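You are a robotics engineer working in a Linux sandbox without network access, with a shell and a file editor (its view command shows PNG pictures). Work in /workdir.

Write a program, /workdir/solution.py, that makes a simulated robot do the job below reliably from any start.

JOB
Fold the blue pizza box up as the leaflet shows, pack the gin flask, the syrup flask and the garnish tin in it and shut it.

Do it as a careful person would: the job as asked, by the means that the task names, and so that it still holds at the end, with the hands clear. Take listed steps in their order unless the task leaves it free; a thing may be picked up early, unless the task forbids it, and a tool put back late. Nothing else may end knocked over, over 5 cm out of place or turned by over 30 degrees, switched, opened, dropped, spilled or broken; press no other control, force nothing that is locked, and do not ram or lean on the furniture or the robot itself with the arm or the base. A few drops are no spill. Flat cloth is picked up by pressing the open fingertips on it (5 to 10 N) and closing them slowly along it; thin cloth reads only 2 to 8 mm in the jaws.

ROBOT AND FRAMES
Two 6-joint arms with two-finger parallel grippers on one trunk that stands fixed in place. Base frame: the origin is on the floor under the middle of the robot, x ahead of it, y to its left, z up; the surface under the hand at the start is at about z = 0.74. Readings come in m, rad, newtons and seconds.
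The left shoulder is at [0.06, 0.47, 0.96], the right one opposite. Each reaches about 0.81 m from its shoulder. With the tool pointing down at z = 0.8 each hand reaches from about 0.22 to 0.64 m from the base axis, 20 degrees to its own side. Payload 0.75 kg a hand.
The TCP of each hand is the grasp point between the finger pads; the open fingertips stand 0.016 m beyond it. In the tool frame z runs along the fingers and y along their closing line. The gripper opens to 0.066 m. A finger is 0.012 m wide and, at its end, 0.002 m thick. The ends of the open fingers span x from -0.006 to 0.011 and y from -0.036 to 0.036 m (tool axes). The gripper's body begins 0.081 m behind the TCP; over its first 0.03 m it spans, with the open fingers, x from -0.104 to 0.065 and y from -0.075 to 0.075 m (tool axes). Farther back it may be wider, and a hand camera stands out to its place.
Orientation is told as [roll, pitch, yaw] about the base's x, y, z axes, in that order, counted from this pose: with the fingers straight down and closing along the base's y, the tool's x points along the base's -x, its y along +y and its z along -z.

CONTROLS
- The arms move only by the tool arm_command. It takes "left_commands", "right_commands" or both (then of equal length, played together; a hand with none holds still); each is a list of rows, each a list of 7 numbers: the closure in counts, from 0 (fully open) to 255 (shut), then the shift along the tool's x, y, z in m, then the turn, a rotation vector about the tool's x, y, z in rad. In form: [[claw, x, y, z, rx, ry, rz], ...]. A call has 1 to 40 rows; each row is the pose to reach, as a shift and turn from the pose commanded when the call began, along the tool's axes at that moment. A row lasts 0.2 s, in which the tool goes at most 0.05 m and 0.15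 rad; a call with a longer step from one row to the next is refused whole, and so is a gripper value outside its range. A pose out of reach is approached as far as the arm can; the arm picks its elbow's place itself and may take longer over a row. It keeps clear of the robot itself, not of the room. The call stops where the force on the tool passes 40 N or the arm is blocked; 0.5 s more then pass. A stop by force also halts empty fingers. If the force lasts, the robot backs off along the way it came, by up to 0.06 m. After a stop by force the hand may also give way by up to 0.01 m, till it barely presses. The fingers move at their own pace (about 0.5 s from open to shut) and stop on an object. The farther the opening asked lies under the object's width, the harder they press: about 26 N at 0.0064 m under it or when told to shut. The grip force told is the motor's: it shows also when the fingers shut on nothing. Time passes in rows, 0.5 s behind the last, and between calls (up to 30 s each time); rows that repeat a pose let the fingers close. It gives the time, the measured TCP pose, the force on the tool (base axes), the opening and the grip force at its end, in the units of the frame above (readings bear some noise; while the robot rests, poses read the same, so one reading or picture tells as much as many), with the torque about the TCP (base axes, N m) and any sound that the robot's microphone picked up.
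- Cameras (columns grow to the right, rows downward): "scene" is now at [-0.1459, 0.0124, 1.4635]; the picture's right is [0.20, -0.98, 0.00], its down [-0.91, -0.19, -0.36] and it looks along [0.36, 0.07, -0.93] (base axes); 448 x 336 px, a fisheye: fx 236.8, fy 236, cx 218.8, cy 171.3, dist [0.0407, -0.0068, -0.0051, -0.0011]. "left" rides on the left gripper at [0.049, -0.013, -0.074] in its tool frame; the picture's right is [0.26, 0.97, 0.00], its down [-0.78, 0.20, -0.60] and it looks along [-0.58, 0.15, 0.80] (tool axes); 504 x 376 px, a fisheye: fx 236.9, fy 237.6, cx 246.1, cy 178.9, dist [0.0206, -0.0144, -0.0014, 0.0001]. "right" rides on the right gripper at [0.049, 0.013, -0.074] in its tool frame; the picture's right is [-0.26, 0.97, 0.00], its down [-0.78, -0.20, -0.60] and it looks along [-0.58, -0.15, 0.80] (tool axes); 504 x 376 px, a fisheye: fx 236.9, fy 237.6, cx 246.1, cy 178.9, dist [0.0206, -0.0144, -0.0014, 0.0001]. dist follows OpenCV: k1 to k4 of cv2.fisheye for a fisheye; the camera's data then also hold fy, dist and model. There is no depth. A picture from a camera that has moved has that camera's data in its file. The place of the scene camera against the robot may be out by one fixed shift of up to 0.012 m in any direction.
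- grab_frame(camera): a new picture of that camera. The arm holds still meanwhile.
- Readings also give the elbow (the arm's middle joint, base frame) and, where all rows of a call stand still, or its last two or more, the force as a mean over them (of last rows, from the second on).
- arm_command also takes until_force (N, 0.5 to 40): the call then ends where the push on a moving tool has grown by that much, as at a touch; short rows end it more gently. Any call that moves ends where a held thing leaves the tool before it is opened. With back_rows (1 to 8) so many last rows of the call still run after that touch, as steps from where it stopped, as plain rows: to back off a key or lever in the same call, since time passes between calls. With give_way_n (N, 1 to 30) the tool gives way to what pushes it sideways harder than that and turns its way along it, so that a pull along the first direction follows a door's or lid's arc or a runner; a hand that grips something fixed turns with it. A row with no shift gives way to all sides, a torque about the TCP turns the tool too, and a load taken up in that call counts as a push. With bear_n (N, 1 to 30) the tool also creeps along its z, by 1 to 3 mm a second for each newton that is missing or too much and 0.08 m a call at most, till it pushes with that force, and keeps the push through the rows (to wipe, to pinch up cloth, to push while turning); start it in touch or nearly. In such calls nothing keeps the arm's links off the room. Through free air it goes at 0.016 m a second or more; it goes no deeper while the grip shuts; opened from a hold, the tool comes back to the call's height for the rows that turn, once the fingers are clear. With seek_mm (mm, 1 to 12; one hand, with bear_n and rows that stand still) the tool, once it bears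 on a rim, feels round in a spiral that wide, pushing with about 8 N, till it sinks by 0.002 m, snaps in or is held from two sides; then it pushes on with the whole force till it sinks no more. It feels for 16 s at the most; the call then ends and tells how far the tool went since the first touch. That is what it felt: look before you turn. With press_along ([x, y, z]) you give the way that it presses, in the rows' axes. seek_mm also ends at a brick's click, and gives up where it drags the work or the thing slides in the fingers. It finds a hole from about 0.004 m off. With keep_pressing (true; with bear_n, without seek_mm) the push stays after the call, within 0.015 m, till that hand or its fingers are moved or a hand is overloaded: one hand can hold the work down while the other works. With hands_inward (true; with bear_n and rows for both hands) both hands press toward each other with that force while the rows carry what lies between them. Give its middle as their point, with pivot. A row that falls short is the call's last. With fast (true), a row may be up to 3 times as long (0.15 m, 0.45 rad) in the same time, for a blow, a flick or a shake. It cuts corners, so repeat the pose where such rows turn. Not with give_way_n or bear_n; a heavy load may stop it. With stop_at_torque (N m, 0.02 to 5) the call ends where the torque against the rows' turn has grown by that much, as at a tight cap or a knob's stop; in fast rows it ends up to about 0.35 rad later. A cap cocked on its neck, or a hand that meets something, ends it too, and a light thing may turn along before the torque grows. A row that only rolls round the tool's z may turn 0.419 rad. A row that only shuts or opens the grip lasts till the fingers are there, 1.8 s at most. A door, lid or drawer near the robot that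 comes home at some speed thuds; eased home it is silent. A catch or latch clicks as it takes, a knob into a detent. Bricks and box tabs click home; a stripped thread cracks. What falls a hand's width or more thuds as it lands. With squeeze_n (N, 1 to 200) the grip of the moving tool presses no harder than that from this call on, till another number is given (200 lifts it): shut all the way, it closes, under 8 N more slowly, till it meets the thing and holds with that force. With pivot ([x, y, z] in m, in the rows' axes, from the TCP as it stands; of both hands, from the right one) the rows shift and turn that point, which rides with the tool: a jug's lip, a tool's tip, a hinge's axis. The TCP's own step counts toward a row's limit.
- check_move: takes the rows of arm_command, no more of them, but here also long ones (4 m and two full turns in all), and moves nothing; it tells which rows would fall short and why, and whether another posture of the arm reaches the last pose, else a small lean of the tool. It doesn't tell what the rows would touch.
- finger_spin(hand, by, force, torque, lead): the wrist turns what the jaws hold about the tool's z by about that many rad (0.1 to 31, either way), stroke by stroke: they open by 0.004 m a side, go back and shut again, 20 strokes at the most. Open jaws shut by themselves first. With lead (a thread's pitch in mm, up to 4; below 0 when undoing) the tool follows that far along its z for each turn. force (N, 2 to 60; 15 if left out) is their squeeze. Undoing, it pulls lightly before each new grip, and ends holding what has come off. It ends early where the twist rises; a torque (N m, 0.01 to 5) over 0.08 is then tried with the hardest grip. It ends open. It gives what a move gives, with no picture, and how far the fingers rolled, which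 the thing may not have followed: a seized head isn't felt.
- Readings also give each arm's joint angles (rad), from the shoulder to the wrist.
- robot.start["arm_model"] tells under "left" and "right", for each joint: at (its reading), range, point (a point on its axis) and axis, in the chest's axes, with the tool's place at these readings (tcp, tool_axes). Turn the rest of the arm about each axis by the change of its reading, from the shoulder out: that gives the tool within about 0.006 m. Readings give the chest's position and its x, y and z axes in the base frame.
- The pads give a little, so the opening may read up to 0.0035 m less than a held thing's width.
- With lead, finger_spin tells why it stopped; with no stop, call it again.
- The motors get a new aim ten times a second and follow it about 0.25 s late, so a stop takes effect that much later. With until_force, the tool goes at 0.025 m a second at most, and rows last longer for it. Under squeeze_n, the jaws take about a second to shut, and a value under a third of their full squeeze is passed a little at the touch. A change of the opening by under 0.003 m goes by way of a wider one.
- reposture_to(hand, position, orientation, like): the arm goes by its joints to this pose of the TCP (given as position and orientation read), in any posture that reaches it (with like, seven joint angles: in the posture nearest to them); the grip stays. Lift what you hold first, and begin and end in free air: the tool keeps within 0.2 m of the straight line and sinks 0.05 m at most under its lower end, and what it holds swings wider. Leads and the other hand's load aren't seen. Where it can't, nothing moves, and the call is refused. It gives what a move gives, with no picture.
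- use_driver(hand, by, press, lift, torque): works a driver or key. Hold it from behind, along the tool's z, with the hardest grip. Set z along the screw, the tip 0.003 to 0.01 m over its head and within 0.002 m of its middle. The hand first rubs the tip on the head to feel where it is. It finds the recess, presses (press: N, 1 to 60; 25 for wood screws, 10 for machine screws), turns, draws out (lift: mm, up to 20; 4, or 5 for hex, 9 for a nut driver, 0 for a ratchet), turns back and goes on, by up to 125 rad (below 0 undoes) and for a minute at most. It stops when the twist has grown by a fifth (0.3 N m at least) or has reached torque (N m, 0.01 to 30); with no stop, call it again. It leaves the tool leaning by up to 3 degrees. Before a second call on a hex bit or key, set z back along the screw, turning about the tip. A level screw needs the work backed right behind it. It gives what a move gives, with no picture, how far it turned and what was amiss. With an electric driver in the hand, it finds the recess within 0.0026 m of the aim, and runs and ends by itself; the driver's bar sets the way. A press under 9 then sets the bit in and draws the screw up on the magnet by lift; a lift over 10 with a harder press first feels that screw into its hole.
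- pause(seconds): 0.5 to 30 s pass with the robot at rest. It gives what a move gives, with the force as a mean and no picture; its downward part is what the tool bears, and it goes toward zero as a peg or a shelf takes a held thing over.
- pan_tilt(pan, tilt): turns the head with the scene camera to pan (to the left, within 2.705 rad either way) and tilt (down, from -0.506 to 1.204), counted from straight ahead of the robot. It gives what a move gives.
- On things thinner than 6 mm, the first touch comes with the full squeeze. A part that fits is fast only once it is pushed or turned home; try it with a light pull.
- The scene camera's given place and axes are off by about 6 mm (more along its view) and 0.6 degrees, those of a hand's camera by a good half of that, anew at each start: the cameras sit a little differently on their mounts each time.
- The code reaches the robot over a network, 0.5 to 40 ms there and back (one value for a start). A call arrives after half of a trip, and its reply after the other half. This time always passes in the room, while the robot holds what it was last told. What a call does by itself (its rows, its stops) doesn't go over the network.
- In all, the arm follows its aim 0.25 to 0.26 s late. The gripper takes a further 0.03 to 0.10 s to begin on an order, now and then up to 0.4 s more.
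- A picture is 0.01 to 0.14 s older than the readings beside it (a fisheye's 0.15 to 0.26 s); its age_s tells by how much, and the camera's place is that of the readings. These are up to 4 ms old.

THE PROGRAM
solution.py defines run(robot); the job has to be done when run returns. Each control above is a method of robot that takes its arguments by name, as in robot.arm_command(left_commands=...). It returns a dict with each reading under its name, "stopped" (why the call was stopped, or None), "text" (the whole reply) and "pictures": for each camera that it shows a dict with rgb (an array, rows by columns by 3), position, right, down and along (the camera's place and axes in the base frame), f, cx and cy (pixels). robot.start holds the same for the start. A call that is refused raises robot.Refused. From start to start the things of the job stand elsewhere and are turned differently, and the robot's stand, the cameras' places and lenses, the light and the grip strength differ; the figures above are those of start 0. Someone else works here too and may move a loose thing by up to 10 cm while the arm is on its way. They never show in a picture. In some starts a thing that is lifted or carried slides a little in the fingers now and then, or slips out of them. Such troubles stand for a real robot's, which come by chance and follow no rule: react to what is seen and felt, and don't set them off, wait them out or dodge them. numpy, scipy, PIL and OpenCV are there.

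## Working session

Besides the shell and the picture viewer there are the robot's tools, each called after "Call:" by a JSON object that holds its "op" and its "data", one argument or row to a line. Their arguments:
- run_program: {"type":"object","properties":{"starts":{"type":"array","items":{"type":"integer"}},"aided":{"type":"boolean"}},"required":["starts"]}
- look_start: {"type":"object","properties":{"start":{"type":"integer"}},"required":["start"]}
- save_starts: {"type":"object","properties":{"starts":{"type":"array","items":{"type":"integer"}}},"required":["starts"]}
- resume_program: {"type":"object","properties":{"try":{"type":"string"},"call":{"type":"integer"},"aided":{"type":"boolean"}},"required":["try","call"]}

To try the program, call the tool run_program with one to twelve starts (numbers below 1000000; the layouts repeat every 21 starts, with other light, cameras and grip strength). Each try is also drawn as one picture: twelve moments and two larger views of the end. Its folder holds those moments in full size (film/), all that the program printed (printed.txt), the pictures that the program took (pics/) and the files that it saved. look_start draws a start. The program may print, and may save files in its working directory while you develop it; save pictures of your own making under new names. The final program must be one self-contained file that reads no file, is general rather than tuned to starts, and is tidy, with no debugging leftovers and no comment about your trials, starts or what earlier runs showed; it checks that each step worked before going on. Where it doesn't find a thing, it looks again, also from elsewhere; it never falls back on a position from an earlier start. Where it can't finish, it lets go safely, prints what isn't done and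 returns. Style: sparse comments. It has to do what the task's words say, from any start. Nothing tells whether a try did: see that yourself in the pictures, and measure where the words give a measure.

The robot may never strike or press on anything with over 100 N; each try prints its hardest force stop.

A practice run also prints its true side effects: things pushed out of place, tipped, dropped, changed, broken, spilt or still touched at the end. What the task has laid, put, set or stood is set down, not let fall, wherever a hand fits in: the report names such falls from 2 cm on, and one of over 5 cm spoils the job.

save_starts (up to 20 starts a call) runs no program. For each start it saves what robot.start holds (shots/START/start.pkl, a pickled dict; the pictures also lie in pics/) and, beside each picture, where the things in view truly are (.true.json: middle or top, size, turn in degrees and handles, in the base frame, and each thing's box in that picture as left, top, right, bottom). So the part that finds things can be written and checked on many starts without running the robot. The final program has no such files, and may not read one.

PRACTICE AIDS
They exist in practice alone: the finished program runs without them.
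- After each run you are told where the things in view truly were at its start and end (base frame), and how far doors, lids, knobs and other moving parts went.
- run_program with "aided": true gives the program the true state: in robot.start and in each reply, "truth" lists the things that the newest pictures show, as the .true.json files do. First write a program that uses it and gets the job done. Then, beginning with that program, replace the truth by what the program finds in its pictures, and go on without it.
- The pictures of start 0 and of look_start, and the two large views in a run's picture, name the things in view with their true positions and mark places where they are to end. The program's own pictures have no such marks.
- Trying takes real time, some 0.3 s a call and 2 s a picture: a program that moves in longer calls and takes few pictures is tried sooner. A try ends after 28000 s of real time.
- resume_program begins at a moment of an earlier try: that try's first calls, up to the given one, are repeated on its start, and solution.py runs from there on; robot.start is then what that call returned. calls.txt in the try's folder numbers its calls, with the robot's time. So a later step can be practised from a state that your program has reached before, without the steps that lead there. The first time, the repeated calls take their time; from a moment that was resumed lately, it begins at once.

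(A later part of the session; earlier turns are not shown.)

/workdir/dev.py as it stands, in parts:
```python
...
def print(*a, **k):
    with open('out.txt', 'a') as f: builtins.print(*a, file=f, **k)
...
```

```bash
cd /workdir; cat dev.py; echo ------; cat e.py; echo ------; cat mk.py; echo -----; cat dry.py
```

```text
import pickle, base64
np.set_printoptions(suppress=True, linewidth=200, precision=1)
LOG = []
import builtins
def print(*a, **k):
    with open('out.txt', 'a') as f: builtins.print(*a, file=f, **k)
NAMES = {'left side': ('side', 1), 'right side': ('side', -1), 'front wall': 'front', 'wall top': 'top', 'inner wall': 'inner', 'back wall': 'back', 'lid': 'lid', 'lid flap': 'flap',
         'left lid wing': ('wing', 1), 'right lid wing': ('wing', -1), 'left front ear': ('ear', 1, 1), 'left back ear': ('ear', 1, -1), 'right front ear': ('ear', -1, 1), 'right back ear': ('ear', -1, -1)}
def short(k): return k if isinstance(k, str) else k[0][0] + ''.join('+' if s > 0 else '-' for s in k[1:])
class Rig:
    def __init__(s, robot):
        s.robot = robot; s.last = robot.start; s.true = {}; s.trueB = None; s.calls = 0; s.things = {}; s.told = {}; s.note(s.last, 0)
        s.left, s.right = Arm(s, 'left'), Arm(s, 'right')
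        if STATE:
            st = pickle.loads(base64.b64decode(STATE))
            for h in SIDE: vars(getattr(s, h)).update(st.pop(h))
            vars(s).update(st)
        else:
            for a in (s.left, s.right):
                a.sent = pose(a.sent[:3, 3] + [0, 0, 0.003], R0)
                a.mount = fit_mount(a.h, [s.last['pictures'][a.h]])[0]
    def mark(s, name):
        st = {k: v for k, v in vars(s).items() if k not in ('robot', 'last', 'left', 'right')}
        for h in SIDE: st[h] = {k: v for k, v in vars(getattr(s, h)).items() if k != 'rig'}
        pickle.dump(st, open('cp_%s.pkl' % name, 'wb')); print('--', name, 'call', s.calls, 't %.0f' % s.last['t'])
    def note(s, r, n=1):
        s.calls += n
        for t in r.get('truth', []):
            n = t['name'].replace('blue pizza box ', ''); s.things[n] = t
            if 'now' in t and n in NAMES: s.true[NAMES[n]] = D(t['now'])
            if n == 'blue pizza box': s.trueB = pose([*t['centre'][:2], 0.74], Rz(D(t['yaw'] - 180))); s.tb = (*t['centre'], (t['yaw']) % 360 - 180, t['tilt'])
        LOG.append(dict(r={a: b for a, b in r.items() if a not in ('scene', 'left', 'right', 'arm_model')}, last={a: b for a, b in s.last.items() if a not in ('text', 'pictures', 'truth', 'scene', 'left', 'right', 'arm_model')}, true=dict(s.true), trueB=s.trueB, call=s.calls, mount={h: getattr(s, h).mount for h in SIDE if hasattr(s, h)}))
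    def send(s, **kw):
        s.last = s.robot.arm_command(**kw); s.note(s.last)
        if s.last['stopped']: print('   STOP', s.calls, s.last['stopped'])
        for l in s.last['text'].split('\n'):
            if 'sound' in l or 'heard' in l or 'click' in l or 'short' in l: print('   TEXT', s.calls, l[:200])
        return s.last
    def frame(s, c):
        r = s.robot.grab_frame(camera=c); s.note(r); return r['pictures'][c]
    def pause(s, t):
        s.last = s.robot.pause(seconds=t); s.note(s.last)
    def head(s, pan, tilt):
        s.last = s.robot.pan_tilt(pan=pan, tilt=tilt); s.note(s.last)
    def tell(s, what, a=None):
        x = ''
        if a is not None: x = 'tip %s op %.0f f %.1f F %s' % (apply(np.linalg.inv(s.trueB) @ a.read(), a.spot) * 1000, a.opening() * 1000, s.last[a.h + '_grasp_force'], np.round(s.last[a.h + '_contact_force']).astype(int))
        now = {k: round(math.degrees(v), 1 if abs(v) < 0.1 else None) for k, v in s.true.items()}; now['box'] = s.tb
        print('#%d' % s.calls, what, x, ' '.join('%s=%s' % (short(k), v) for k, v in now.items() if (v != s.told.get(k) if k == 'box' else abs(v - s.told.get(k, 0)) > 0.25))); s.told = now
def run(robot):
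    g = Rig(robot)
    try:
        names = [n for n, _ in STAGES]
        for name, f in STAGES[names.index(FROM) if STATE else 0:]:
            g.mark(name)
            if name == UNTIL: break
            f(g)
    except Failed as e: print('FAILED', e)
    finally: pickle.dump(LOG, open('log.pkl', 'wb'))
def hand(tip, R, y=0.0):
    return pose(np.array(tip) / 1000 - R @ [0.0035, y / 1000, 0.016], R)
def aim(yaw, roll=0, pitch=0):
    # closing line (tool y) along box heading yaw; roll lifts the +y finger; pitch leans the body to tool +x
    return Rz(D(yaw - 90)) @ R0 @ Rx(-D(roll)) @ Ry(-D(pitch))
def locate(g, a, B=None, free=None):
    cam = a.look(); B0 = g.trueB if B is None else B
    Bh, ang, good, sure = fit_box(cam, B0, g.true, free, spread=(0.008, 0.008, 0.002, 0.03, 0.03, 0.03), about=a.read()[:3, 3])
    T = np.linalg.inv(Bh) @ a.read()
    print('  fit', g.calls, good, 'corr', (apply(Bh, T[:3, 3]) - apply(B0, T[:3, 3])) * 1000, np.degrees(logR(Bh[:3, :3] @ B0[:3, :3].T)))
    return Bh
------
cos, sin = (lambda t: math.cos(D(t))), (lambda t: math.sin(D(t)))
def press(g, a, x, y, R, force=18, opening=OPEN):
    B = g.trueB; a.spot = np.array([0.0035, 0, 0.016])
    L = lambda z: B @ hand([x, y, z], R)
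    a.go(L(25), opening=opening); a.settle(L(12)); a.move(L(1), step=0.004)
    a.move(L(1), push=(0, 0, -force)); a.rest(); g.tell('press', a)
def rise(a, dz=0.03, **kw):
    a.move(pose([0, 0, dz]) @ a.want, step=0.01, **kw)
def park(g, a):
    s = SIDE[a.h]
    rise(a, 0.03); a.go(pose([0.33, -0.08 - 0.26 * s, 0.9], aim(90 + 90 * -s, 0, -20)), clear=0.09, opening=OPEN)
def drag(g, x, y):
    a = g.right
    for k in range(3):
        M = pose([x, y, TABLE] - g.trueB[:3, 3])
        if np.linalg.norm(M[:3, 3]) < 0.015: break
        press(g, a, 0, 0, aim(0), 8)
        a.move(M @ a.want, push=(0, 0, -8), step=0.006, turn=0.03); g.tell('dragged', a)
        rise(a)
def shift(g, x, y, yaw):
    a = g.right; a.spot = np.array([0.0035, 0, 0.016])
    if g.left.want[1, 3] < 0: park(g, g.left)
    goal = pose([x, y, TABLE], Rz(D(yaw)))
    B = g.trueB; H = lambda z: B @ hand([94, -50, z], aim(0))
    a.go(H(70), opening=0.04, clear=0.07); B = locate(g, a)
    a.move(H(24), step=0.01); a.jaws(0, 3); g.tell('pinched', a)
    M = goal @ np.linalg.inv(g.trueB)
    a.move(H(27), M @ H(27), M @ H(24), step=0.008, turn=0.04); g.tell('moved', a)
    a.jaws(0.03, 2); rise(a, 0.05); g.tell('shifted')
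def leaning(g, h, x, y, lean):
    v = apply(np.linalg.inv(g.trueB), shoulder(h))[:2] - np.array([x, y]) / 1000
    return aim(math.degrees(math.atan2(v[1], v[0])) + 72, 0, -lean)
def scoop(g, a, E, R, f, rises, skew=0, grip=9, stiff=0.42, most=5.5):
    # E: frame on the hinge, x outward; R: the flap's width; f: the finger used
    a.spot = np.array([0.0035, 0.03 * f, 0.016])
    def H(t, lean, out=0, dz=0):
        return B @ E @ hand([R * cos(t) + out, 0, R * sin(t) + dz + 3 * sin(lean)], aim(90 - 90 * f, -lean * f, skew), 30 * f)
    F = lambda h, v: (B @ E)[:3, :3] @ [-h, 0, v]
    B = g.trueB
    a.go(H(0, 2, 6, 30), opening=0.06)
    a.settle(H(0, 2, 5, 12))
    B = locate(g, a)
    a.move(H(0, 2, 5, -2), step=0.004, push=F(0, -4))
    dz = apply(np.linalg.inv(B) @ a.read(), a.spot)[2]; B = B @ pose([0, 0, dz]); print('  dz %.1f' % (dz * 1000))
    for k in range(2):
        a.move(H(0, 2, -1, -1), step=0.003, push=F(6, -3)); g.tell('touch', a)
        a.move(H(0, 15, -1, -1), turn=0.04, push=F(6, -5)); g.tell('roll', a)
        a.move(H(0, 14, 2, -1), H(0, 2 + 5 * k, 3, -1), step=0.003, turn=0.05, push=F(-1, -3)); g.tell('off', a)
    a.move(H(0, 8, -1, -1), step=0.003, push=F(grip + 1, -3)); g.tell('load', a)
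    for part in rises:
        a.move(*[H(t, 8, -1) for t in part], push=[F(grip, (min(most, stiff * t) - grip * sin(t)) / cos(t)) for t in part], step=0.003); g.tell(part[-1], a)
    return B, H, F
def side(g, s):
    a, l = g.right, g.left
    a.go(g.trueB @ hand([110 * s, -80, 80], aim(90 - 90 * s)))
    press(g, l, -45, 0, leaning(g, 'left', -45, 0, 35)) if s > 0 else press(g, l, 10, 15, aim(198, 0, -33))
    E = pose([0.0915 * s, -0.02, 0], Rz(D(90 - 90 * s)))
    B, H, F = scoop(g, a, E, 51.3, 1, [(5, 11, 18), (26, 35, 45)])
    a.move(H(60, 8, -1, -4), H(75, 4, 0, -10), push=[F(7, 0), F(5, 0)], step=0.004); g.tell(75, a)
    arc = lambda t: B @ E @ hand([36 * cos(t) + 1.5 * sin(t), -25 * s, 36 * sin(t) + 1.5 - 1.5 * cos(t)], aim(0, 0, 0 if s > 0 else 12), 14)
    a.move(arc(90), opening=0.028, push=F(5, 0), step=0.005); a.spot[1] = 0.014
    U = np.linspace(90, 152, 6)[1:]
    a.move(*[arc(u) for u in U], push=[F(5 * sin(u), 5 * cos(u)) for u in U], step=0.006); g.tell('over', a)
    g.pause(12); g.tell('held', a)
    a.move(*[arc(u) for u in np.linspace(152, 80, 6)[1:]], step=0.008); g.tell('back', a)
    rise(a, 0.04); locate(g, a); g.tell('rest')
    park(g, l)
def ears(g):
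    a, l = g.right, g.left
    press(g, l, 0, 180, aim(180, 0, -30), 8)
    a.spot = np.array([0.0035, 0, 0.016])
    for s, e in ((1, 1), (-1, 1), (1, -1), (-1, -1)):
        B = g.trueB
        def P(t, z=28, x=0):
            return B @ pose([0.0915 * s, 0.0932 * e, 0], Rz(D(t * s * e))) @ hand([x * s, 33 * e, z], aim(0 if s * e > 0 else 180))
        out = 50 * math.cos(g.true['side', s])
        a.go(P(0, 65, out), opening=0.045, clear=0.065)
        B = locate(g, a)
        a.move(P(0, 28, out / 2), opening=0.036, step=0.01); a.move(P(0), opening=0, hold=3); g.tell('pinched', a)
        a.move(*[P(t) for t in np.linspace(0, 135, 10)], turn=0.09); g.tell('ear', a)
        g.pause(10)
        a.move(*[P(t) for t in np.linspace(135, 85, 5)], turn=0.12); a.jaws(0.02, 2); a.move(P(85, 65), step=0.012); g.tell('rest')
    rise(l)
def probe(g):
    a = g.right
    a.go(hand([300, -150, 860], aim(180)))
    for lean in (5, 8, 14, 20):
        for x in range(270, 200, -5):
            T = np.linalg.inv(a.sent) @ hand([x, -150, 742], aim(180, -lean), 30)
            r = g.robot.check_move(right_commands=[[23, *map(float, T[:3, 3]), *map(float, logR(T[:3, :3]))]]); g.calls += 1
            if 'short' in r['text'] and 'body' in r['text']: print(lean, x, r['text'][:150]); break
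STAGES = [('drag', lambda g: drag(g, 0.36, -0.14)), ('far', lambda g: side(g, 1)), ('shift', lambda g: shift(g, 0.415, -0.115, -8)), ('near', lambda g: side(g, -1)), ('shift2', lambda g: shift(g, 0.365, -0.195, 0)), ('ears', ears), ('front', probe)]
------
# usage: mk.py [UNTIL] [RUN FROM]
import sys,base64,pickle
a=sys.argv[1:]; until=a[0] if a else ''; st='';fr=''
if len(a)>1:
    import glob
    d=glob.glob(f'runs/{a[1]}*')[0]; b=open(f'{d}/cp_{a[2]}.pkl','rb').read(); st=base64.b64encode(b).decode(); fr=a[2]; print('resume',d,'call',pickle.loads(b)['calls'])
open('solution.py','w').write(''.join(open(f).read() for f in ('kin.py','cam.py','model.py','arm.py','dev.py','e.py'))+f'\nSTATE, FROM, UNTIL = {st!r}, {fr!r}, {until!r}\n')
-----
# usage: dry.py x y yaw stage... : reach check without the robot
import sys,pickle,traceback
src=''.join(open(f).read() for f in ('kin.py','cam.py','model.py','arm.py','dev.py','e.py'))+"\nSTATE=FROM=UNTIL=''\n"
exec(src)
print=builtins.print
class Mock:
    def __init__(s):
        s.start=pickle.load(open('shots/12/start.pkl','rb')); s.start.pop('truth',None); s.r=dict(s.start); s.T={h:pose(s.r[h+'_position'],rpy2R(s.r[h+'_orientation'])) for h in SIDE}; s.r['text']=''; s.r['stopped']=None
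    def arm_command(s,**kw):
        for h in SIDE:
            if h+'_commands' in kw:
                a=getattr(g,h); T=pose(*fk(h,a.q)); s.r[h+'_position']=T[:3,3]; s.r[h+'_orientation']=Rot.from_matrix(T[:3,:3]@R0).as_euler('xyz'); s.r[h+'_opening']=OPEN*(1-a.grip/255)
                W=T[:3,3]-T[:3,2]*L3; far[h]=max(far[h],np.linalg.norm(W-shoulder(h))); qs[h].append(a.q)
                s.r['t']+=.2*len(kw[h+'_commands'])+.5
        return dict(s.r)
    def pause(s,seconds): return dict(s.r)
def locate(g,a,*r,**k): return g.trueB
g=Rig(Mock()); x,y,w=map(float,sys.argv[1:4]); g.trueB=pose([x,y,TABLE],Rz(D(w))); g.tb=0; g.tell=lambda *a:0
g.true={k:0. for k in PANELS}; g.true['side',1]=g.true['side',-1]=D(83)
np.set_printoptions(precision=2)
for n,f in STAGES:
    if n in sys.argv[4:]:
        far={h:0 for h in SIDE}; qs={h:[] for h in SIDE}
        try: f(g); print(n,'ok',end=' ')
        except Failed as e: print(n,e,[l.lineno for l in traceback.extract_tb(e.__traceback__)],[src.split('\n')[l.lineno-1].strip()[:80] for l in traceback.extract_tb(e.__traceback__) if l.filename=='<string>'][1:3])
        for h in SIDE:
            if qs[h]: print('\n  ',h,'%.3f'%far[h],np.min(qs[h],0),np.max(qs[h],0),end='')
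        print()
```

```bash
cd /workdir; cat cam.py; echo ------; cat model.py; echo ------; cat ov.py; echo; cat crop.py; echo; cat sheet.py; ls; ls runs
```

```text
import cv2


class Cam:
    """A fisheye picture with its pose: R's columns are right, down, along."""

    def __init__(self, d):
        self.rgb = np.asarray(d['rgb'])
        self.p = np.array(d['position'], float)
        u, _, vt = np.linalg.svd(np.array([d['right'], d['down'], d['along']], float).T)
        self.R = u @ vt
        self.f = np.array([d['f'], d.get('fy', d['f'])], float)
        self.c = np.array([d['cx'], d['cy']], float)
        self.k = np.array(d.get('dist', [0, 0, 0, 0]), float)

    def bend(self, t):
        s, k = t * t, self.k
        return t * (1 + s * (k[0] + s * (k[1] + s * (k[2] + s * k[3]))))

    def pixel(self, X):
        r = np.maximum(np.hypot(X[..., 0], X[..., 1]), 1e-9)
        t = np.minimum(np.arctan2(r, X[..., 2]), 1.35)
        return X[..., :2] * (self.bend(t) / r)[..., None] * self.f + self.c

    def project(self, P):
        return self.pixel((np.asarray(P, float) - self.p) @ self.R)

    def ray(self, uv):
        m = (np.asarray(uv, float) - self.c) / self.f
        r = np.maximum(np.linalg.norm(m, axis=-1), 1e-9)
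        t = r.copy()
        for _ in range(6):
            t = np.minimum(t + r - self.bend(t), 1.4)
        return np.concatenate([m * (np.sin(t) / r)[..., None], np.cos(t)[..., None]], -1)

    def on_plane(self, uv, z):
        d = self.ray(uv) @ self.R.T
        return self.p + d * ((z - self.p[2]) / np.minimum(d[..., 2], -1e-3))[..., None]


def sample(img, uv):
    m = uv.astype(np.float32)
    return cv2.remap(img, m[..., 0], m[..., 1], cv2.INTER_LINEAR, borderMode=cv2.BORDER_CONSTANT)
------
from scipy.optimize import least_squares


def pose(p, R=np.eye(3)):
    T = np.eye(4)
    T[:3, :3], T[:3, 3] = R, p
    return T


def apply(T, P):
    return np.asarray(P, float) @ T[:3, :3].T + T[:3, 3]


def mirrored(half):
    return half + [(-x, y) for x, y in half[::-1]]


def make_panels():
    """Panel name -> (parent, hinge point, outward way, outline) of the flat blank, in mm."""
    out = {'base': (None, (0, 0), (0, 1), mirrored([(91.5, -96.5), (91.5, 96.5)]))}
    out['front'] = ('base', (0, 96.5), (0, 1), mirrored([(92.3, 96.5), (92.3, 147.6)]))
    out['top'] = ('front', (0, 147.6), (0, 1), mirrored([(90, 147.6), (90, 154.3)]))
    out['inner'] = ('top', (0, 154.3), (0, 1), mirrored([(88.3, 154.3), (86.3, 202), (70, 202), (67, 205), (34, 205), (31, 202)]))
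    out['back'] = ('base', (0, -96.5), (0, -1), mirrored([(91, -147.6), (91, -96.5)]))
    out['lid'] = ('back', (0, -147.6), (0, -1), mirrored([(86.8, -330.8), (86.8, -147.6)]))
    out['flap'] = ('lid', (0, -330.8), (0, -1), mirrored([(69.4, -372), (81.4, -330.8)]))
    wing = [(86.8, -323), (128.7, -305.7), (128.7, -199.5), (119.8, -182), (112.7, -171), (105, -162), (97, -156.5), (86.8, -153)]
    for s in (1, -1):
        flip = lambda pts: [(s * x, y) for x, y in pts][::s]
        out['side', s] = ('base', (91.5 * s, 0), (s, 0), flip([(91.5, -93.2), (142.8, -93.2), (142.8, 93.2), (91.5, 93.2)]))
        out['wing', s] = ('lid', (86.8 * s, 0), (s, 0), flip(wing))
        for e, top, end in ((1, 141.2, 151.7), (-1, 140.3, 151.0)):
            ear = [(95, 93.2), (top, 93.2), (top, 131.3), (top - 9.7, end), (95, end)]
            out['ear', s, e] = (('side', s), (0, 93.2 * e), (0, e), flip([(x, e * y) for x, y in ear][::e]))
    return out


PANELS = make_panels()
CARD = 0.003


def panel_frames(angles):
    F = {}
    for name, (parent, at, way, _) in PANELS.items():
        if parent is None:
            F[name] = np.eye(4)
            continue
        R = expR(np.array([way[1], -way[0], 0.0]) * angles.get(name, 0.0))
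        o = np.array([at[0] / 1000, at[1] / 1000, CARD / 2])
        F[name] = F[parent] @ pose(o - R @ o, R)
    return F


def make_rims():
    rims = {}
    for name, (_, _, _, pts) in PANELS.items():
        pts = np.array(pts, float) / 1000
        P, T, ring = [], [], []
        for a, b in zip(pts, np.roll(pts, -1, 0)):
            length = np.linalg.norm(b - a)
            n = max(1, int(length / 0.004))
            ring += [a + (b - a) * k / n for k in range(0, n, 3)]
            P += [a + (b - a) * k / n for k in range(1, n)]
            T += [(b - a) / length] * (n - 1)
        rims[name] = [np.c_[v, np.zeros(len(v))] for v in (P, T, ring)]
    return rims


RIMS = make_rims()
UP = np.array([0, 0, CARD])


def box_mask(cam, B, F):
    mask = np.zeros(cam.rgb.shape[:2], np.uint8)
    for name, (_, _, ring) in RIMS.items():
        for k in (0, 0.5, 1):
            uv = cam.project(apply(B @ F[name], ring + UP * k))
            cv2.fillPoly(mask, [np.round(uv * 8).astype(np.int32)], 1, shift=3)
    return mask


def colour_maps(rgb):
    f = cv2.GaussianBlur(rgb.astype(np.float32), (0, 0), 0.7)
    tint, top = f[..., 2] - f[..., 0], f.max(2)
    blue = (tint > 0.22 * top) & (tint > 9)
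    other = (tint < 0.05 * top) & (top > 70) | (tint < -6)
    return tint, blue.astype(np.float32), other.astype(np.float32)


def outline_points(cam, B, F):
    """Rim points on the box's outline in the picture: panel, local point, pixel, outward normal."""
    mask = box_mask(cam, B, F).astype(np.float32)
    out = []
    for name, (P, T, _) in RIMS.items():
        M = B @ F[name]
        lo, hi = cam.project(apply(M, P)), cam.project(apply(M, P + UP))
        t = cam.project(apply(M, P + T * 1e-4)) - lo
        n = np.c_[-t[:, 1], t[:, 0]] / (np.linalg.norm(t, axis=1)[:, None] + 1e-12)
        upper = (cam.p - M[:3, 3]) @ M[:3, 2] > CARD / 2
        seen = (apply(M, P) - cam.p) @ cam.R[:, 2] > 0.42 * np.linalg.norm(apply(M, P) - cam.p, axis=1)
        for nn in (n, -n):
            rim = np.where((((hi - lo) * nn).sum(1) > 0)[:, None], hi, lo)
            m = sample(mask, rim[:, None] + nn[:, None] * np.array([-1.5, 2.5, 5.0])[None, :, None])
            ok = seen & (m[:, 0] > 0.5) & (m[:, 1:].max(1) < 0.1)
            if ok.any():
                out.append((name, (P + UP * upper)[ok], (hi if upper else lo)[ok], nn[ok]))
    return out


def find_edges(maps, uv, n, reach):
    s = np.arange(-reach - 5, reach + 5.01, 0.5)
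    U = uv[:, None] + n[:, None] * s[None, :, None]
    V, In, Out = (sample(m, U) for m in maps)
    score = np.minimum(In[:, 3:-15], In[:, 5:-13]) * np.minimum(Out[:, 18:], Out[:, 15:-3]) * (V[:, 7:-11] - V[:, 11:-7])
    i = np.argmax(score * np.exp(-(s[9:-9] / reach) ** 2 / 2), 1)
    k = np.arange(len(i))
    prof = V[k[:, None], i[:, None] + np.arange(3, 16)]
    hi, lo = prof[:, :2].mean(1), prof[:, -2:].mean(1)
    d = s[i + 3] - 0.25 + 0.5 * np.clip((prof - lo[:, None]) / (hi - lo + 1e-6)[:, None], 0, 1).sum(1)
    return uv + n * d[:, None], score[k, i] > 8


def fit_box(cam, B, angles, free=None, spread=(0.015,) * 3 + (0.06,) * 3, about=None, reaches=(30, 20, 12, 8, 5, 4, 3)):
    """Fits the box's pose and the fold angles named in free (name -> spread) to its outline."""
    free = free or {}
    maps = colour_maps(cam.rgb)
    o = B[:3, 3] if about is None else about
    scale = np.r_[spread, list(free.values())]

    def state(x):
        x = x * scale
        R = expR(x[3:6])
        return pose(o + x[:3] - R @ o, R) @ B, {**angles, **{k: angles.get(k, 0.0) + v for k, v in zip(free, x[6:])}}

    x, good, J = np.zeros(len(scale)), 0, np.eye(len(scale))
    for reach in reaches:
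        Bx, ax = state(x)
        obs = []
        for name, P, uv, n in outline_points(cam, Bx, panel_frames(ax)):
            U, ok = find_edges(maps, uv, n, reach)
            if ok.any():
                obs.append((name, P[ok], U[ok], n[ok]))
        if not obs:
            break
        U, n = (np.vstack([o_[k] for o_ in obs]) for k in (2, 3))

        def gaps(x):
            Bx, ax = state(x)
            F = panel_frames(ax)
            return ((cam.project(np.vstack([apply(Bx @ F[name], P) for name, P, _, _ in obs])) - U) * n).sum(1)

        for _ in range(3):
            r = gaps(x)
            w = 1 / np.sqrt(1 + (r / max(0.7, reach / 5)) ** 2) / max(2.0, reach / 2)
            J = np.vstack([np.array([(gaps(x + 1e-3 * e) - r) * 1e3 * w for e in np.eye(len(x))]).T, np.eye(len(x))])
            x = x - np.linalg.lstsq(J, np.r_[r * w, x], rcond=None)[0]
        good = int((np.abs(gaps(x)) < 1.2).sum())
    sure = np.sqrt(np.diag(np.linalg.inv(J.T @ J))) * scale
    return (*state(x), good, dict(zip(free, sure[6:])))


MOUNT = np.array([[-0.2559, -0.7757, -0.5769], [0.9667, -0.2054, -0.1527], [0.0, -0.5967, 0.8024]])


def mount_guess(h):
    s = SIDE[h]
    return pose([0.0486, 0.0129 * s, -0.074], MOUNT * [[s, 1, 1], [1, s, s], [s, 1, 1]])


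def fit_mount(h, pics):
    """Places the hand's camera in the tool frame so that the open fingertips lie where it sees them."""
    M = mount_guess(h)
    cam = Cam(pics[0])
    cam.p, cam.R = M[:3, 3].copy(), M[:3, :3]
    g = cv2.GaussianBlur(np.max([np.asarray(p['rgb']).max(2) for p in pics], 0).astype(np.float32), (0, 0), 0.6)
    a, b = np.array(TIP[0]), np.array(TIP[1])
    lines = [(a + TIP[2], a), (a, b), (b, b + TIP[3])]
    P = np.array([u + (v - u) * k for u, v in lines for k in np.linspace(0.12, 0.88, 10)])
    T = np.repeat([v - u for u, v in lines], 10, 0)
    P, T = np.r_[P, P * [1, -1, 1]] / 1000, np.r_[T, T * [1, -1, 1]] * 1e-5
    t = cam.project(P + T) - cam.project(P)
    n = np.c_[-t[:, 1], t[:, 0]] / np.linalg.norm(t, axis=1)[:, None] * np.repeat([1, -1], 30)[:, None]
    grid = np.stack(np.meshgrid(*[np.arange(-10, 10.1, 1.0)] * 2, np.arange(-12, 12.1, 1.5)), -1).reshape(-1, 3) / 1000
    uv = cam.project(P[None] - grid[:, None])
    dark, light = sample(g, uv - 2.5 * n), sample(g, uv + 2.5 * n)
    x = grid[np.clip((light - dark) / (dark + 15), -1, 1.5).mean(1).argmax()]
    s, k = np.arange(-6, 6.01, 0.5), np.arange(len(P))
    uv = cam.project(P - x)
    V = sample(g, uv[:, None] + n[:, None] * s[None, :, None])
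    i = np.argmax(V[:, 8:-4] - V[:, 4:-8], 1)
    prof = V[k[:, None], i[:, None] + np.arange(13)]
    lo, hi = prof[:, :2].mean(1), prof[:, -2:].mean(1)
    U = uv + n * (s[i] - 0.25 + 0.5 * np.clip((hi[:, None] - prof) / (hi - lo + 1e-6)[:, None], 0, 1).sum(1))[:, None]
    ok = hi - lo > 25
    fit = least_squares(lambda x: np.r_[((cam.project(P - x) - U) * n).sum(1)[ok], x / 0.01], x, loss='cauchy', f_scale=0.6, x_scale=0.001)
    M[:3, 3] += fit.x
    return M, int((np.abs(fit.fun[:-3]) < 1).sum())


TIP = [(8.6, 33, 16), (-1.6, 33, 16), (1.95, 8.9, -14.0), (-3.2, 0.0, -16.0)]
------
# usage: ov.py run cam idx... : overlays of the model fit
import sys
src=open('solution.py').read() if 0 else ''.join(open(f).read() for f in ('kin.py','cam.py','model.py'))
exec(src)
import pickle
np.set_printoptions(suppress=True, linewidth=200, precision=1)
L=pickle.load(open(f'runs/{sys.argv[1]}/log.pkl','rb')); h=sys.argv[2]
M,n=fit_mount(h,[L[0]['r']['pictures'][h]]); ims=[]
for i in map(int,sys.argv[3:]):
    e=L[i]; l=e['last']; T=pose(l[h+'_position'],rpy2R(l[h+'_orientation'])); c=Cam(e['r']['pictures'][h]); C=T@M; c.p,c.R=C[:3,3],C[:3,:3]
    B,ang,good,_=fit_box(c,e['trueB'],e['true'],about=T[:3,3]); F=panel_frames(ang); maps=colour_maps(c.rgb)
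    K=2; im=cv2.resize(c.rgb[...,::-1],None,fx=K,fy=K,interpolation=cv2.INTER_CUBIC); res=[]
    for name,P,uv,n in outline_points(c,B,F):
        U,ok=find_edges(maps,uv,n,3); d=((U-uv)*n).sum(1)
        if ok.any(): res.append('%s:%d:%.1f'%(name,ok.sum(),np.median(d[ok])))
        for u,o in zip(uv,ok): cv2.circle(im,tuple(np.round((u+.5)*K-.5).astype(int)),1,(0,255,0) if o else (0,0,255),-1)
    w=l[h+'_opening']/2; Tb=np.linalg.inv(B)@T; Tt=np.linalg.inv(e['trueB'])@T; tips=[[0.0035,-w,0.016],[0.0035,w,0.016]]
    print(i,good,'tips',apply(Tb,tips).ravel()*1000,'read',apply(Tt,tips).ravel()*1000,' '.join(res) if 0 else ''); ims.append(im)
while len(ims)>1 and len(ims)%2: ims.append(ims[0]*0)
cv2.imwrite('v/a.png',ims[0] if len(ims)==1 else np.vstack([np.hstack(ims[i:i+2]) for i in range(0,len(ims),2)]))

# usage: crop.py run cam finger(+-1) half scale cols idx... : zoom on a fingertip
import sys,pickle
exec(''.join(open(f).read() for f in ('kin.py','cam.py','model.py')))
L=pickle.load(open(f'runs/{sys.argv[1]}/log.pkl','rb')); h=sys.argv[2]; s=int(sys.argv[3]); half=int(sys.argv[4]); K=int(sys.argv[5]); cols=int(sys.argv[6])
M=mount_guess(h); ims=[]
idx=list(map(int,sys.argv[7:])) or [i for i,e in enumerate(L) if i and h in e['r'].get('pictures',{})]
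for i in idx:
    e=L[i]; c=Cam(e['r']['pictures'][h]); c.p,c.R=M[:3,3],M[:3,:3]
    u,v=np.round(c.project([0.0035,s*e['last'][h+'_opening']/2,0.016])).astype(int)
    im=np.pad(c.rgb[...,::-1],((half,half),(half,half),(0,0)))[v:v+2*half,u:u+2*half]
    im=(255*(im/255.)**.7).astype(np.uint8)
    im=cv2.resize(im,None,fx=K,fy=K,interpolation=cv2.INTER_CUBIC); cv2.putText(im,str(i),(3,16),0,.6,(0,255,255),2); ims.append(im)
while len(ims)%cols: ims.append(ims[0]*0)
cv2.imwrite('v/a.png',np.vstack([np.hstack(ims[i:i+cols]) for i in range(0,len(ims),cols)]))

import sys,cv2,numpy as np,os
# usage: sheet.py out cols scale rot files...
out,cols,sc,rot=sys.argv[1],int(sys.argv[2]),float(sys.argv[3]),int(sys.argv[4])
ims=[]
for f in sys.argv[5:]:
    im=cv2.imread(f)
    if rot and 'scene' not in f and 'film' not in f: im=cv2.rotate(im,cv2.ROTATE_180)
    im=cv2.resize(im,None,fx=sc,fy=sc,interpolation=cv2.INTER_CUBIC if sc>1 else cv2.INTER_AREA)
    cv2.putText(im,os.path.basename(f)[:-4],(3,14),0,0.5,(0,255,255),1)
    ims.append(im)
H=max(i.shape[0] for i in ims);W=max(i.shape[1] for i in ims)
ims=[cv2.copyMakeBorder(i,0,H-i.shape[0],0,W-i.shape[1],0) for i in ims]
while len(ims)%cols: ims.append(np.zeros_like(ims[0]))
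cv2.imwrite(out,np.vstack([np.hstack(ims[i:i+cols]) for i in range(0,len(ims),cols)]))
an1.py
an2.py
an3.py
an4.py
an5.py
an6.py
an7.py
arm.py
ba.py
bot0.py
cam.py
crop.py
dev.py
dry.py
e.py
e030.py
e_main.py
fit5.pkl
fit9.pkl
geo0.py
geo1.py
geo2.py
geo3.py
half.txt
kin.py
lib0.py
mk.py
mk.sh
model.py
ortho.py
ortho2.py
ov.py
pics
runs
sheet.py
shots
solution.py
start0
sv.py
t.py
tips.py
tips2.pkl
tips2.py
tips3.py
tips4.py
tips5.py
v
002_start6
003_start0
004_start0
005_start1
006_start0
006_start1
006_start2
006_start3
006_start4
006_start5
006_start6
006_start7
006_start8
006_start9
007_start10
007_start11
007_start12
007_start13
007_start14
007_start15
007_start16
007_start17
007_start18
007_start19
008_start3
009_start0
009_start1
009_start3
010_start3
011_start3
012_start3
013_start3
014_start3
015_start3
016_start3
017_start3
018_start3
019_start3
020_start3
021_start3
022_start3
023_start3
024_start3
025_start3
026_start3
027_start3
028_start12
029_start3
030_start10
031_start10
032_start10
033_start10
034_start10
035_start10
036_start12
037_start12
038_start12
039_start12
040_start12
041_start12
```

View /workdir/start0/pics/000_scene.png

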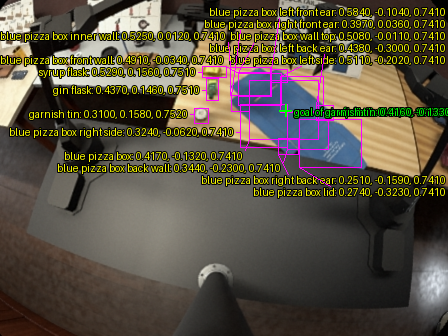

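```bash
cd /workdir; cut -c1-190 runs/037_start12/out.txt; echo ....; cut -c1-190 runs/041_start12/out.txt; ls runs/041_start12 runs/041_start12/film; ls v pics
```

```text
....
-- shift call 42 t 70
  fit 47 184 corr [-3.6  9.4  0.4] [-2.2 -1.8 -0.3]
#49 pinched tip [ 92.  -43.   25.4] op 2 f 32.7 F [-5 -4  6] s+=90 e++=-0.7 e+-=-0.7 box=(0.349, -0.137, 0.741, -12.0, 0)
#50 moved tip [ 92.1 -43.5  25.8] op 2 f 33.2 F [-18 -12   3] s+=91 back=0.4 e--=0.4 box=(0.416, -0.114, 0.742, -8.0, 1)
#52 shifted  s+=84 back=-0.0 box=(0.416, -0.114, 0.741, -8.0, 0)
-- near call 52 t 85
#62 press tip [10.7 12.4  3.3] op 66 f 0.0 F [-3  2 10] w-=0.3 box=(0.416, -0.113, 0.741, -8.0, 0)
  fit 67 84 corr [ 0.1  2.7 -0.4] [-0.9 -0.9 -0.3]
  dz 1.5
#69 touch tip [-141.9  -18.2    1.3] op 61 f 3.4 F [-13 -11   2] s-=0.6
#70 roll tip [-141.8  -14.5    1.3] op 60 f 1.9 F [ 3 15 -6] s-=0.2 box=(0.417, -0.113, 0.741, -7.0, 0)
#71 off tip [-147.9  -16.3    0.9] op 60 f 0.0 F [ -9 -16  11] 
#72 touch tip [-142.2  -17.6    0.9] op 60 f 0.1 F [-13 -11   8] box=(0.417, -0.112, 0.741, -7.0, 0)
#73 roll tip [-141.8  -15.     1.2] op 60 f 1.5 F [ 4 16 -5] 
#74 off tip [-147.7  -17.2    0.2] op 60 f 0.1 F [ -9 -14   9] 
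#75 load tip [-141.7  -18.2    0.6] op 61 f 3.8 F [-12  -7   3] s+=83 box=(0.419, -0.112, 0.741, -7.0, 0)
#76 18 tip [-132.7  -15.3   23. ] op 60 f 0.0 F [-1 -1 -8] box=(0.42, -0.112, 0.741, -7.0, 0)
#77 45 tip [-121.6  -17.4   39.9] op 60 f 0.0 F [-2 -3 -7] 
#78 75 tip [-104.6  -17.8   41.8] op 60 f 0.0 F [ -9 -13   0] 
#80 over tip [-64.4 -44.1  20.4] op 28 f 0.0 F [-9 -7  4] 
#81 held tip [-62.9 -41.5  20.5] op 28 f 0.0 F [-4 -3  3] box=(0.42, -0.112, 0.741, -6.0, 0)
#82 back tip [-104.5  -39.1   40.9] op 28 f 0.0 F [11 10 -6] 
  fit 85 78 corr [0.8 1.  0.1] [-1.1  0.3 -1.1]
#85 rest  
-- shift2 call 87 t 153
  fit 91 179 corr [ 0.   2.1 -0.6] [-1.9 -1.3 -1.5]
#93 pinched tip [ 92.2 -50.7  18.2] op 2 f 33.0 F [6 4 6] s+=89 box=(0.418, -0.108, 0.741, -6.0, 0)
#94 moved tip [ 91.8 -50.3  19.6] op 2 f 32.6 F [7 4 3] s+=90 lid=0.3 box=(0.367, -0.193, 0.742, -1.0, 0)
#96 shifted  s+=84
-- ears call 96 t 172
#103 press tip [  0.4 180.8   1.9] op 66 f 0.2 F [-1  1  5] 
  fit 106 301 corr [-3.5  3.3 -1.8] [-1.7 -2.  -1.7]
#108 pinched tip [ 91.5 128.6  22.4] op 2 f 32.8 F [16 15  0] s+=90 e++=1.1 box=(0.364, -0.193, 0.742, -2.0, 0)
#109 ear tip [68.4 70.3 23.2] op 2 f 33.3 F [ 4  4 -2] inner=0.5 e++=135 back=-0.7 box=(0.363, -0.192, 0.743, -2.0, 0)
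#113 rest  front=-0.8 top=0.4 s+=84 e++=80 back=0.1 box=(0.361, -0.192, 0.742, -3.0, 0)
  fit 116 57 corr [1.2 2.7 0.3] [-0.2 -1.4 -1. ]
#118 pinched tip [-88.2 127.3  28.4] op 0 f 25.8 F [ -9 -14   2] 
#119 ear tip [-65.8  71.2  32.4] op 0 f 25.9 F [ 7 10 -5] 
#123 rest  
  fit 126 104 corr [-0.1  0.3 -0.7] [-1.9 -0.5 -0.8]
#128 pinched tip [  91.  -127.1   26.9] op 2 f 32.9 F [14  5 -7] s+=89 e+-=0.6
#129 ear tip [ 67.4 -67.2  26.7] op 2 f 32.7 F [-13  -6   5] e+-=135
#133 rest  front=0.0 top=-0.1 s+=84 e+-=80 box=(0.362, -0.192, 0.742, -3.0, 0)
  fit 136 91 corr [1.4 0.4 0.2] [-0.8 -1.1 -0.6]
#138 pinched tip [ -89.9 -127.3   32.6] op 0 f 26.3 F [-9 -5  3] 
#139 ear tip [-66.4 -70.6  30.2] op 0 f 26.2 F [-8 -9  3] 
#143 rest  
-- front call 144 t 299
5 225 right hand would fall short: row 1 (row 1: the arm would meet the robot's body; short by 0.005 m and 0.0 rad; no clear posture reaches the last pose f
8 230 right hand would fall short: row 1 (row 1: the arm would meet the robot's body; short by 0.006 m and 0.0 rad; no clear posture reaches the last pose f
14 240 right hand would fall short: row 1 (row 1: the arm would meet the robot's body; short by 0.007 m and 0.017 rad; no clear posture reaches the last pose
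20 250 right hand would fall short: row 1 (row 1: the arm would meet the robot's body; short by 0.008 m and 0.017 rad; no clear posture reaches the last pose
runs/041_start12:
calls.txt
cp_ears.pkl
cp_front.pkl
cp_near.pkl
cp_shift.pkl
cp_shift2.pkl
film
film.png
log.pkl
out.txt
pics
printed.txt
solution.py

runs/041_start12/film:
00_68s.png
01_80s.png
02_94s.png
03_106s.png
04_119s.png
05_143s.png
06_171s.png
07_192s.png
08_214s.png
09_247s.png
10_282s.png
11_305s.png
pics:

v:
a.png
b.png
ortho.pngcut: runs/037_start12/out.txt: No such file or directory
```

View /workdir/runs/041_start12/film.png

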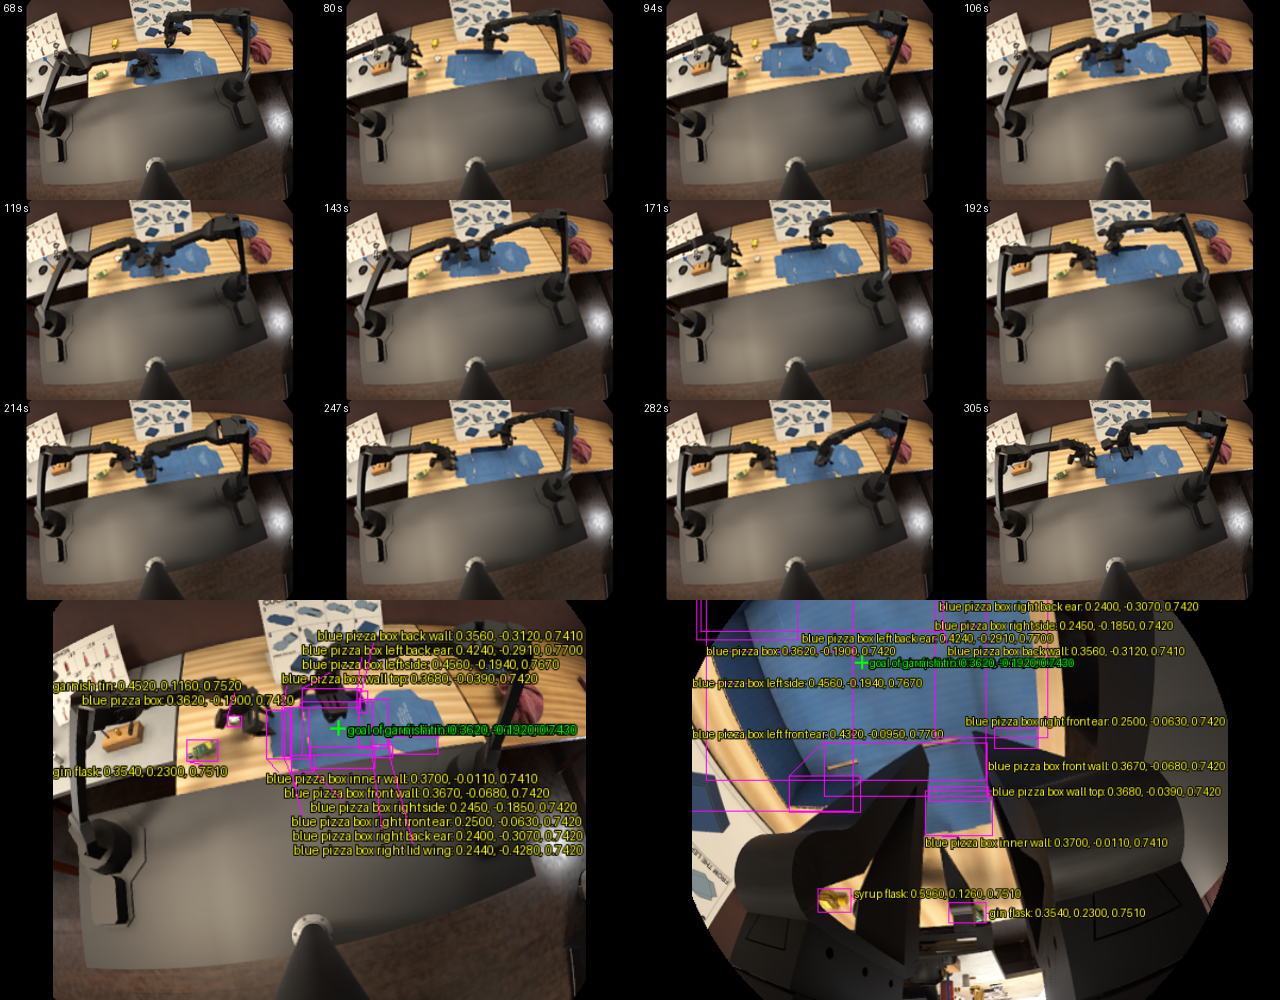

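```bash
cd /workdir; ls runs/006_start3 runs/006_start3/pics; python3 - <<'E'
import pickle
L=pickle.load(open('runs/041_start12/log.pkl','rb'))
for t in L[-1]['r']['truth']: print(t)
print(L[-1]['r']['text'])
E
```

```text
runs/006_start3:
calls.txt
film
film.png
log.pkl
pics
printed.txt
solution.py

runs/006_start3/pics:
000_left.json
000_left.png
000_right.json
000_right.png
000_scene.json
000_scene.png
006_scene.json
006_scene.png
007_left.json
007_left.png
008_right.json
008_right.png
{'name': 'blue pizza box', 'centre': [0.362, -0.19, 0.742], 'size': [0.183, 0.193, 0.003], 'yaw': 177.0, 'tilt': 0, 'foot_top_z': [0.74, 0.743]}
{'name': 'gin flask', 'centre': [0.354, 0.23, 0.751], 'size': [0.04, 0.093, 0.022], 'yaw': 14.0, 'tilt': 0, 'foot_top_z': [0.74, 0.762]}
{'name': 'blue pizza box inside', 'top': [0.362, -0.192, 0.743], 'size': [0.156, 0.156], 'yaw': 177.0}
{'name': 'syrup flask', 'centre': [0.596, 0.126, 0.751], 'size': [0.04, 0.093, 0.022], 'yaw': 80.0, 'tilt': 0, 'foot_top_z': [0.74, 0.762]}
{'name': 'blue pizza box inner wall', 'centre': [0.37, -0.011, 0.741], 'handles': [[0.37, 0.006, 0.741]], 'moves': 'turns', 'axis': [1.0, -0.04, 0.0], 'pivot': [0.369, -0.036, 0.741], 'now': 0.0, 'shut_open': [90.0, 0.0]}
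{'name': 'blue pizza box wall top', 'centre': [0.368, -0.039, 0.742], 'moves': 'turns', 'axis': [1.0, -0.04, 0.0], 'pivot': [0.368, -0.043, 0.742], 'now': -0.0, 'shut_open': [90.0, 0.0]}
{'name': 'blue pizza box front wall', 'centre': [0.367, -0.068, 0.742], 'moves': 'turns', 'axis': [1.0, -0.04, 0.0], 'pivot': [0.366, -0.094, 0.742], 'now': 0.0, 'shut_open': [90.0, 0.0]}
{'name': 'blue pizza box left front ear', 'centre': [0.432, -0.095, 0.77], 'handles': [[0.408, -0.09, 0.762]], 'moves': 'turns', 'axis': [0.11, 0.0, 0.99], 'pivot': [0.46, -0.101, 0.768], 'now': 79.9, 'shut_open': [90.0, 0.0]}
{'name': 'blue pizza box right side', 'centre': [0.245, -0.185, 0.742], 'moves': 'turns', 'axis': [0.04, 1.0, 0.0], 'pivot': [0.27, -0.186, 0.742], 'now': 0.3, 'shut_open': [90.0, 0.0]}
{'name': 'blue pizza box right front ear', 'centre': [0.25, -0.063, 0.742], 'handles': [[0.256, -0.04, 0.742]], 'moves': 'turns', 'axis': [1.0, -0.04, 0.0], 'pivot': [0.248, -0.092, 0.742], 'now': 0.3, 'shut_open': [90.0, 0.0]}
{'name': 'blue pizza box left side', 'centre': [0.456, -0.194, 0.767], 'moves': 'turns', 'axis': [-0.04, -1.0, 0.0], 'pivot': [0.453, -0.194, 0.742], 'now': 83.9, 'shut_open': [90.0, 0.0]}
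{'name': 'blue pizza box right back ear', 'centre': [0.24, -0.307, 0.742], 'handles': [[0.243, -0.329, 0.742]], 'moves': 'turns', 'axis': [-1.0, 0.04, 0.0], 'pivot': [0.24, -0.278, 0.742], 'now': 0.3, 'shut_open': [90.0, 0.0]}
{'name': 'blue pizza box left back ear', 'centre': [0.424, -0.291, 0.77], 'handles': [[0.401, -0.294, 0.762]], 'moves': 'turns', 'axis': [-0.11, 0.0, -0.99], 'pivot': [0.452, -0.287, 0.768], 'now': 80.3, 'shut_open': [90.0, 0.0]}
{'name': 'blue pizza box back wall', 'centre': [0.356, -0.312, 0.741], 'moves': 'turns', 'axis': [-1.0, 0.04, 0.0], 'pivot': [0.358, -0.287, 0.741], 'now': 0.0, 'shut_open': [90.0, 0.0]}
{'name': 'blue pizza box right lid wing', 'centre': [0.244, -0.428, 0.742], 'handles': [[0.229, -0.439, 0.742]], 'moves': 'turns', 'axis': [0.04, 1.0, 0.0], 'pivot': [0.264, -0.425, 0.741], 'now': 0.3, 'shut_open': [90.0, 0.0]}
{'name': 'blue pizza box lid', 'centre': [0.351, -0.429, 0.741], 'moves': 'turns', 'axis': [-1.0, 0.04, 0.0], 'pivot': [0.355, -0.338, 0.741], 'now': -0.0, 'shut_open': [90.0, 0.0]}
t: 304.6
left_position: [0.3706, 0.0016, 0.7812]
left_orientation: [0.007, 0.51, 1.555]
left_contact_force: [5.8, -7.3, -7.5]
left_ft_torque: [-0.16, -0.18, 0.14]
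left_opening: 0.066
left_grasp_force: 0.1
left_joint angles: [0.869, 0.75, 0.0, 1.478, 0.609, 0.606, 1.969]
left_elbow: [0.22, 0.2811, 1.139]
right_position: [0.2981, -0.1467, 0.8752]
right_orientation: [0.014, 0.002, 1.567]
right_contact_force: [-7.7, -10.9, 0.1]
right_ft_torque: [0.03, -0.05, -0.04]
right_opening: 0.02
right_grasp_force: 0.1
right_joint angles: [0.93, 0.3, 0.0, 1.808, 0.01, 1.042, -0.642]
right_elbow: [0.1469, -0.3531, 1.229]
right joints allow a turn about the tool's z of: [3.665, -2.269]
chest position: [0.0001, -0.0001, 0.9602]
chest axes: [[1.0, 0.0, 0.0], [0.0, 1.0, 0.0], [0.0, 0.0, 1.0]]
head pan, tilt: [-0.199, 1.201]
```

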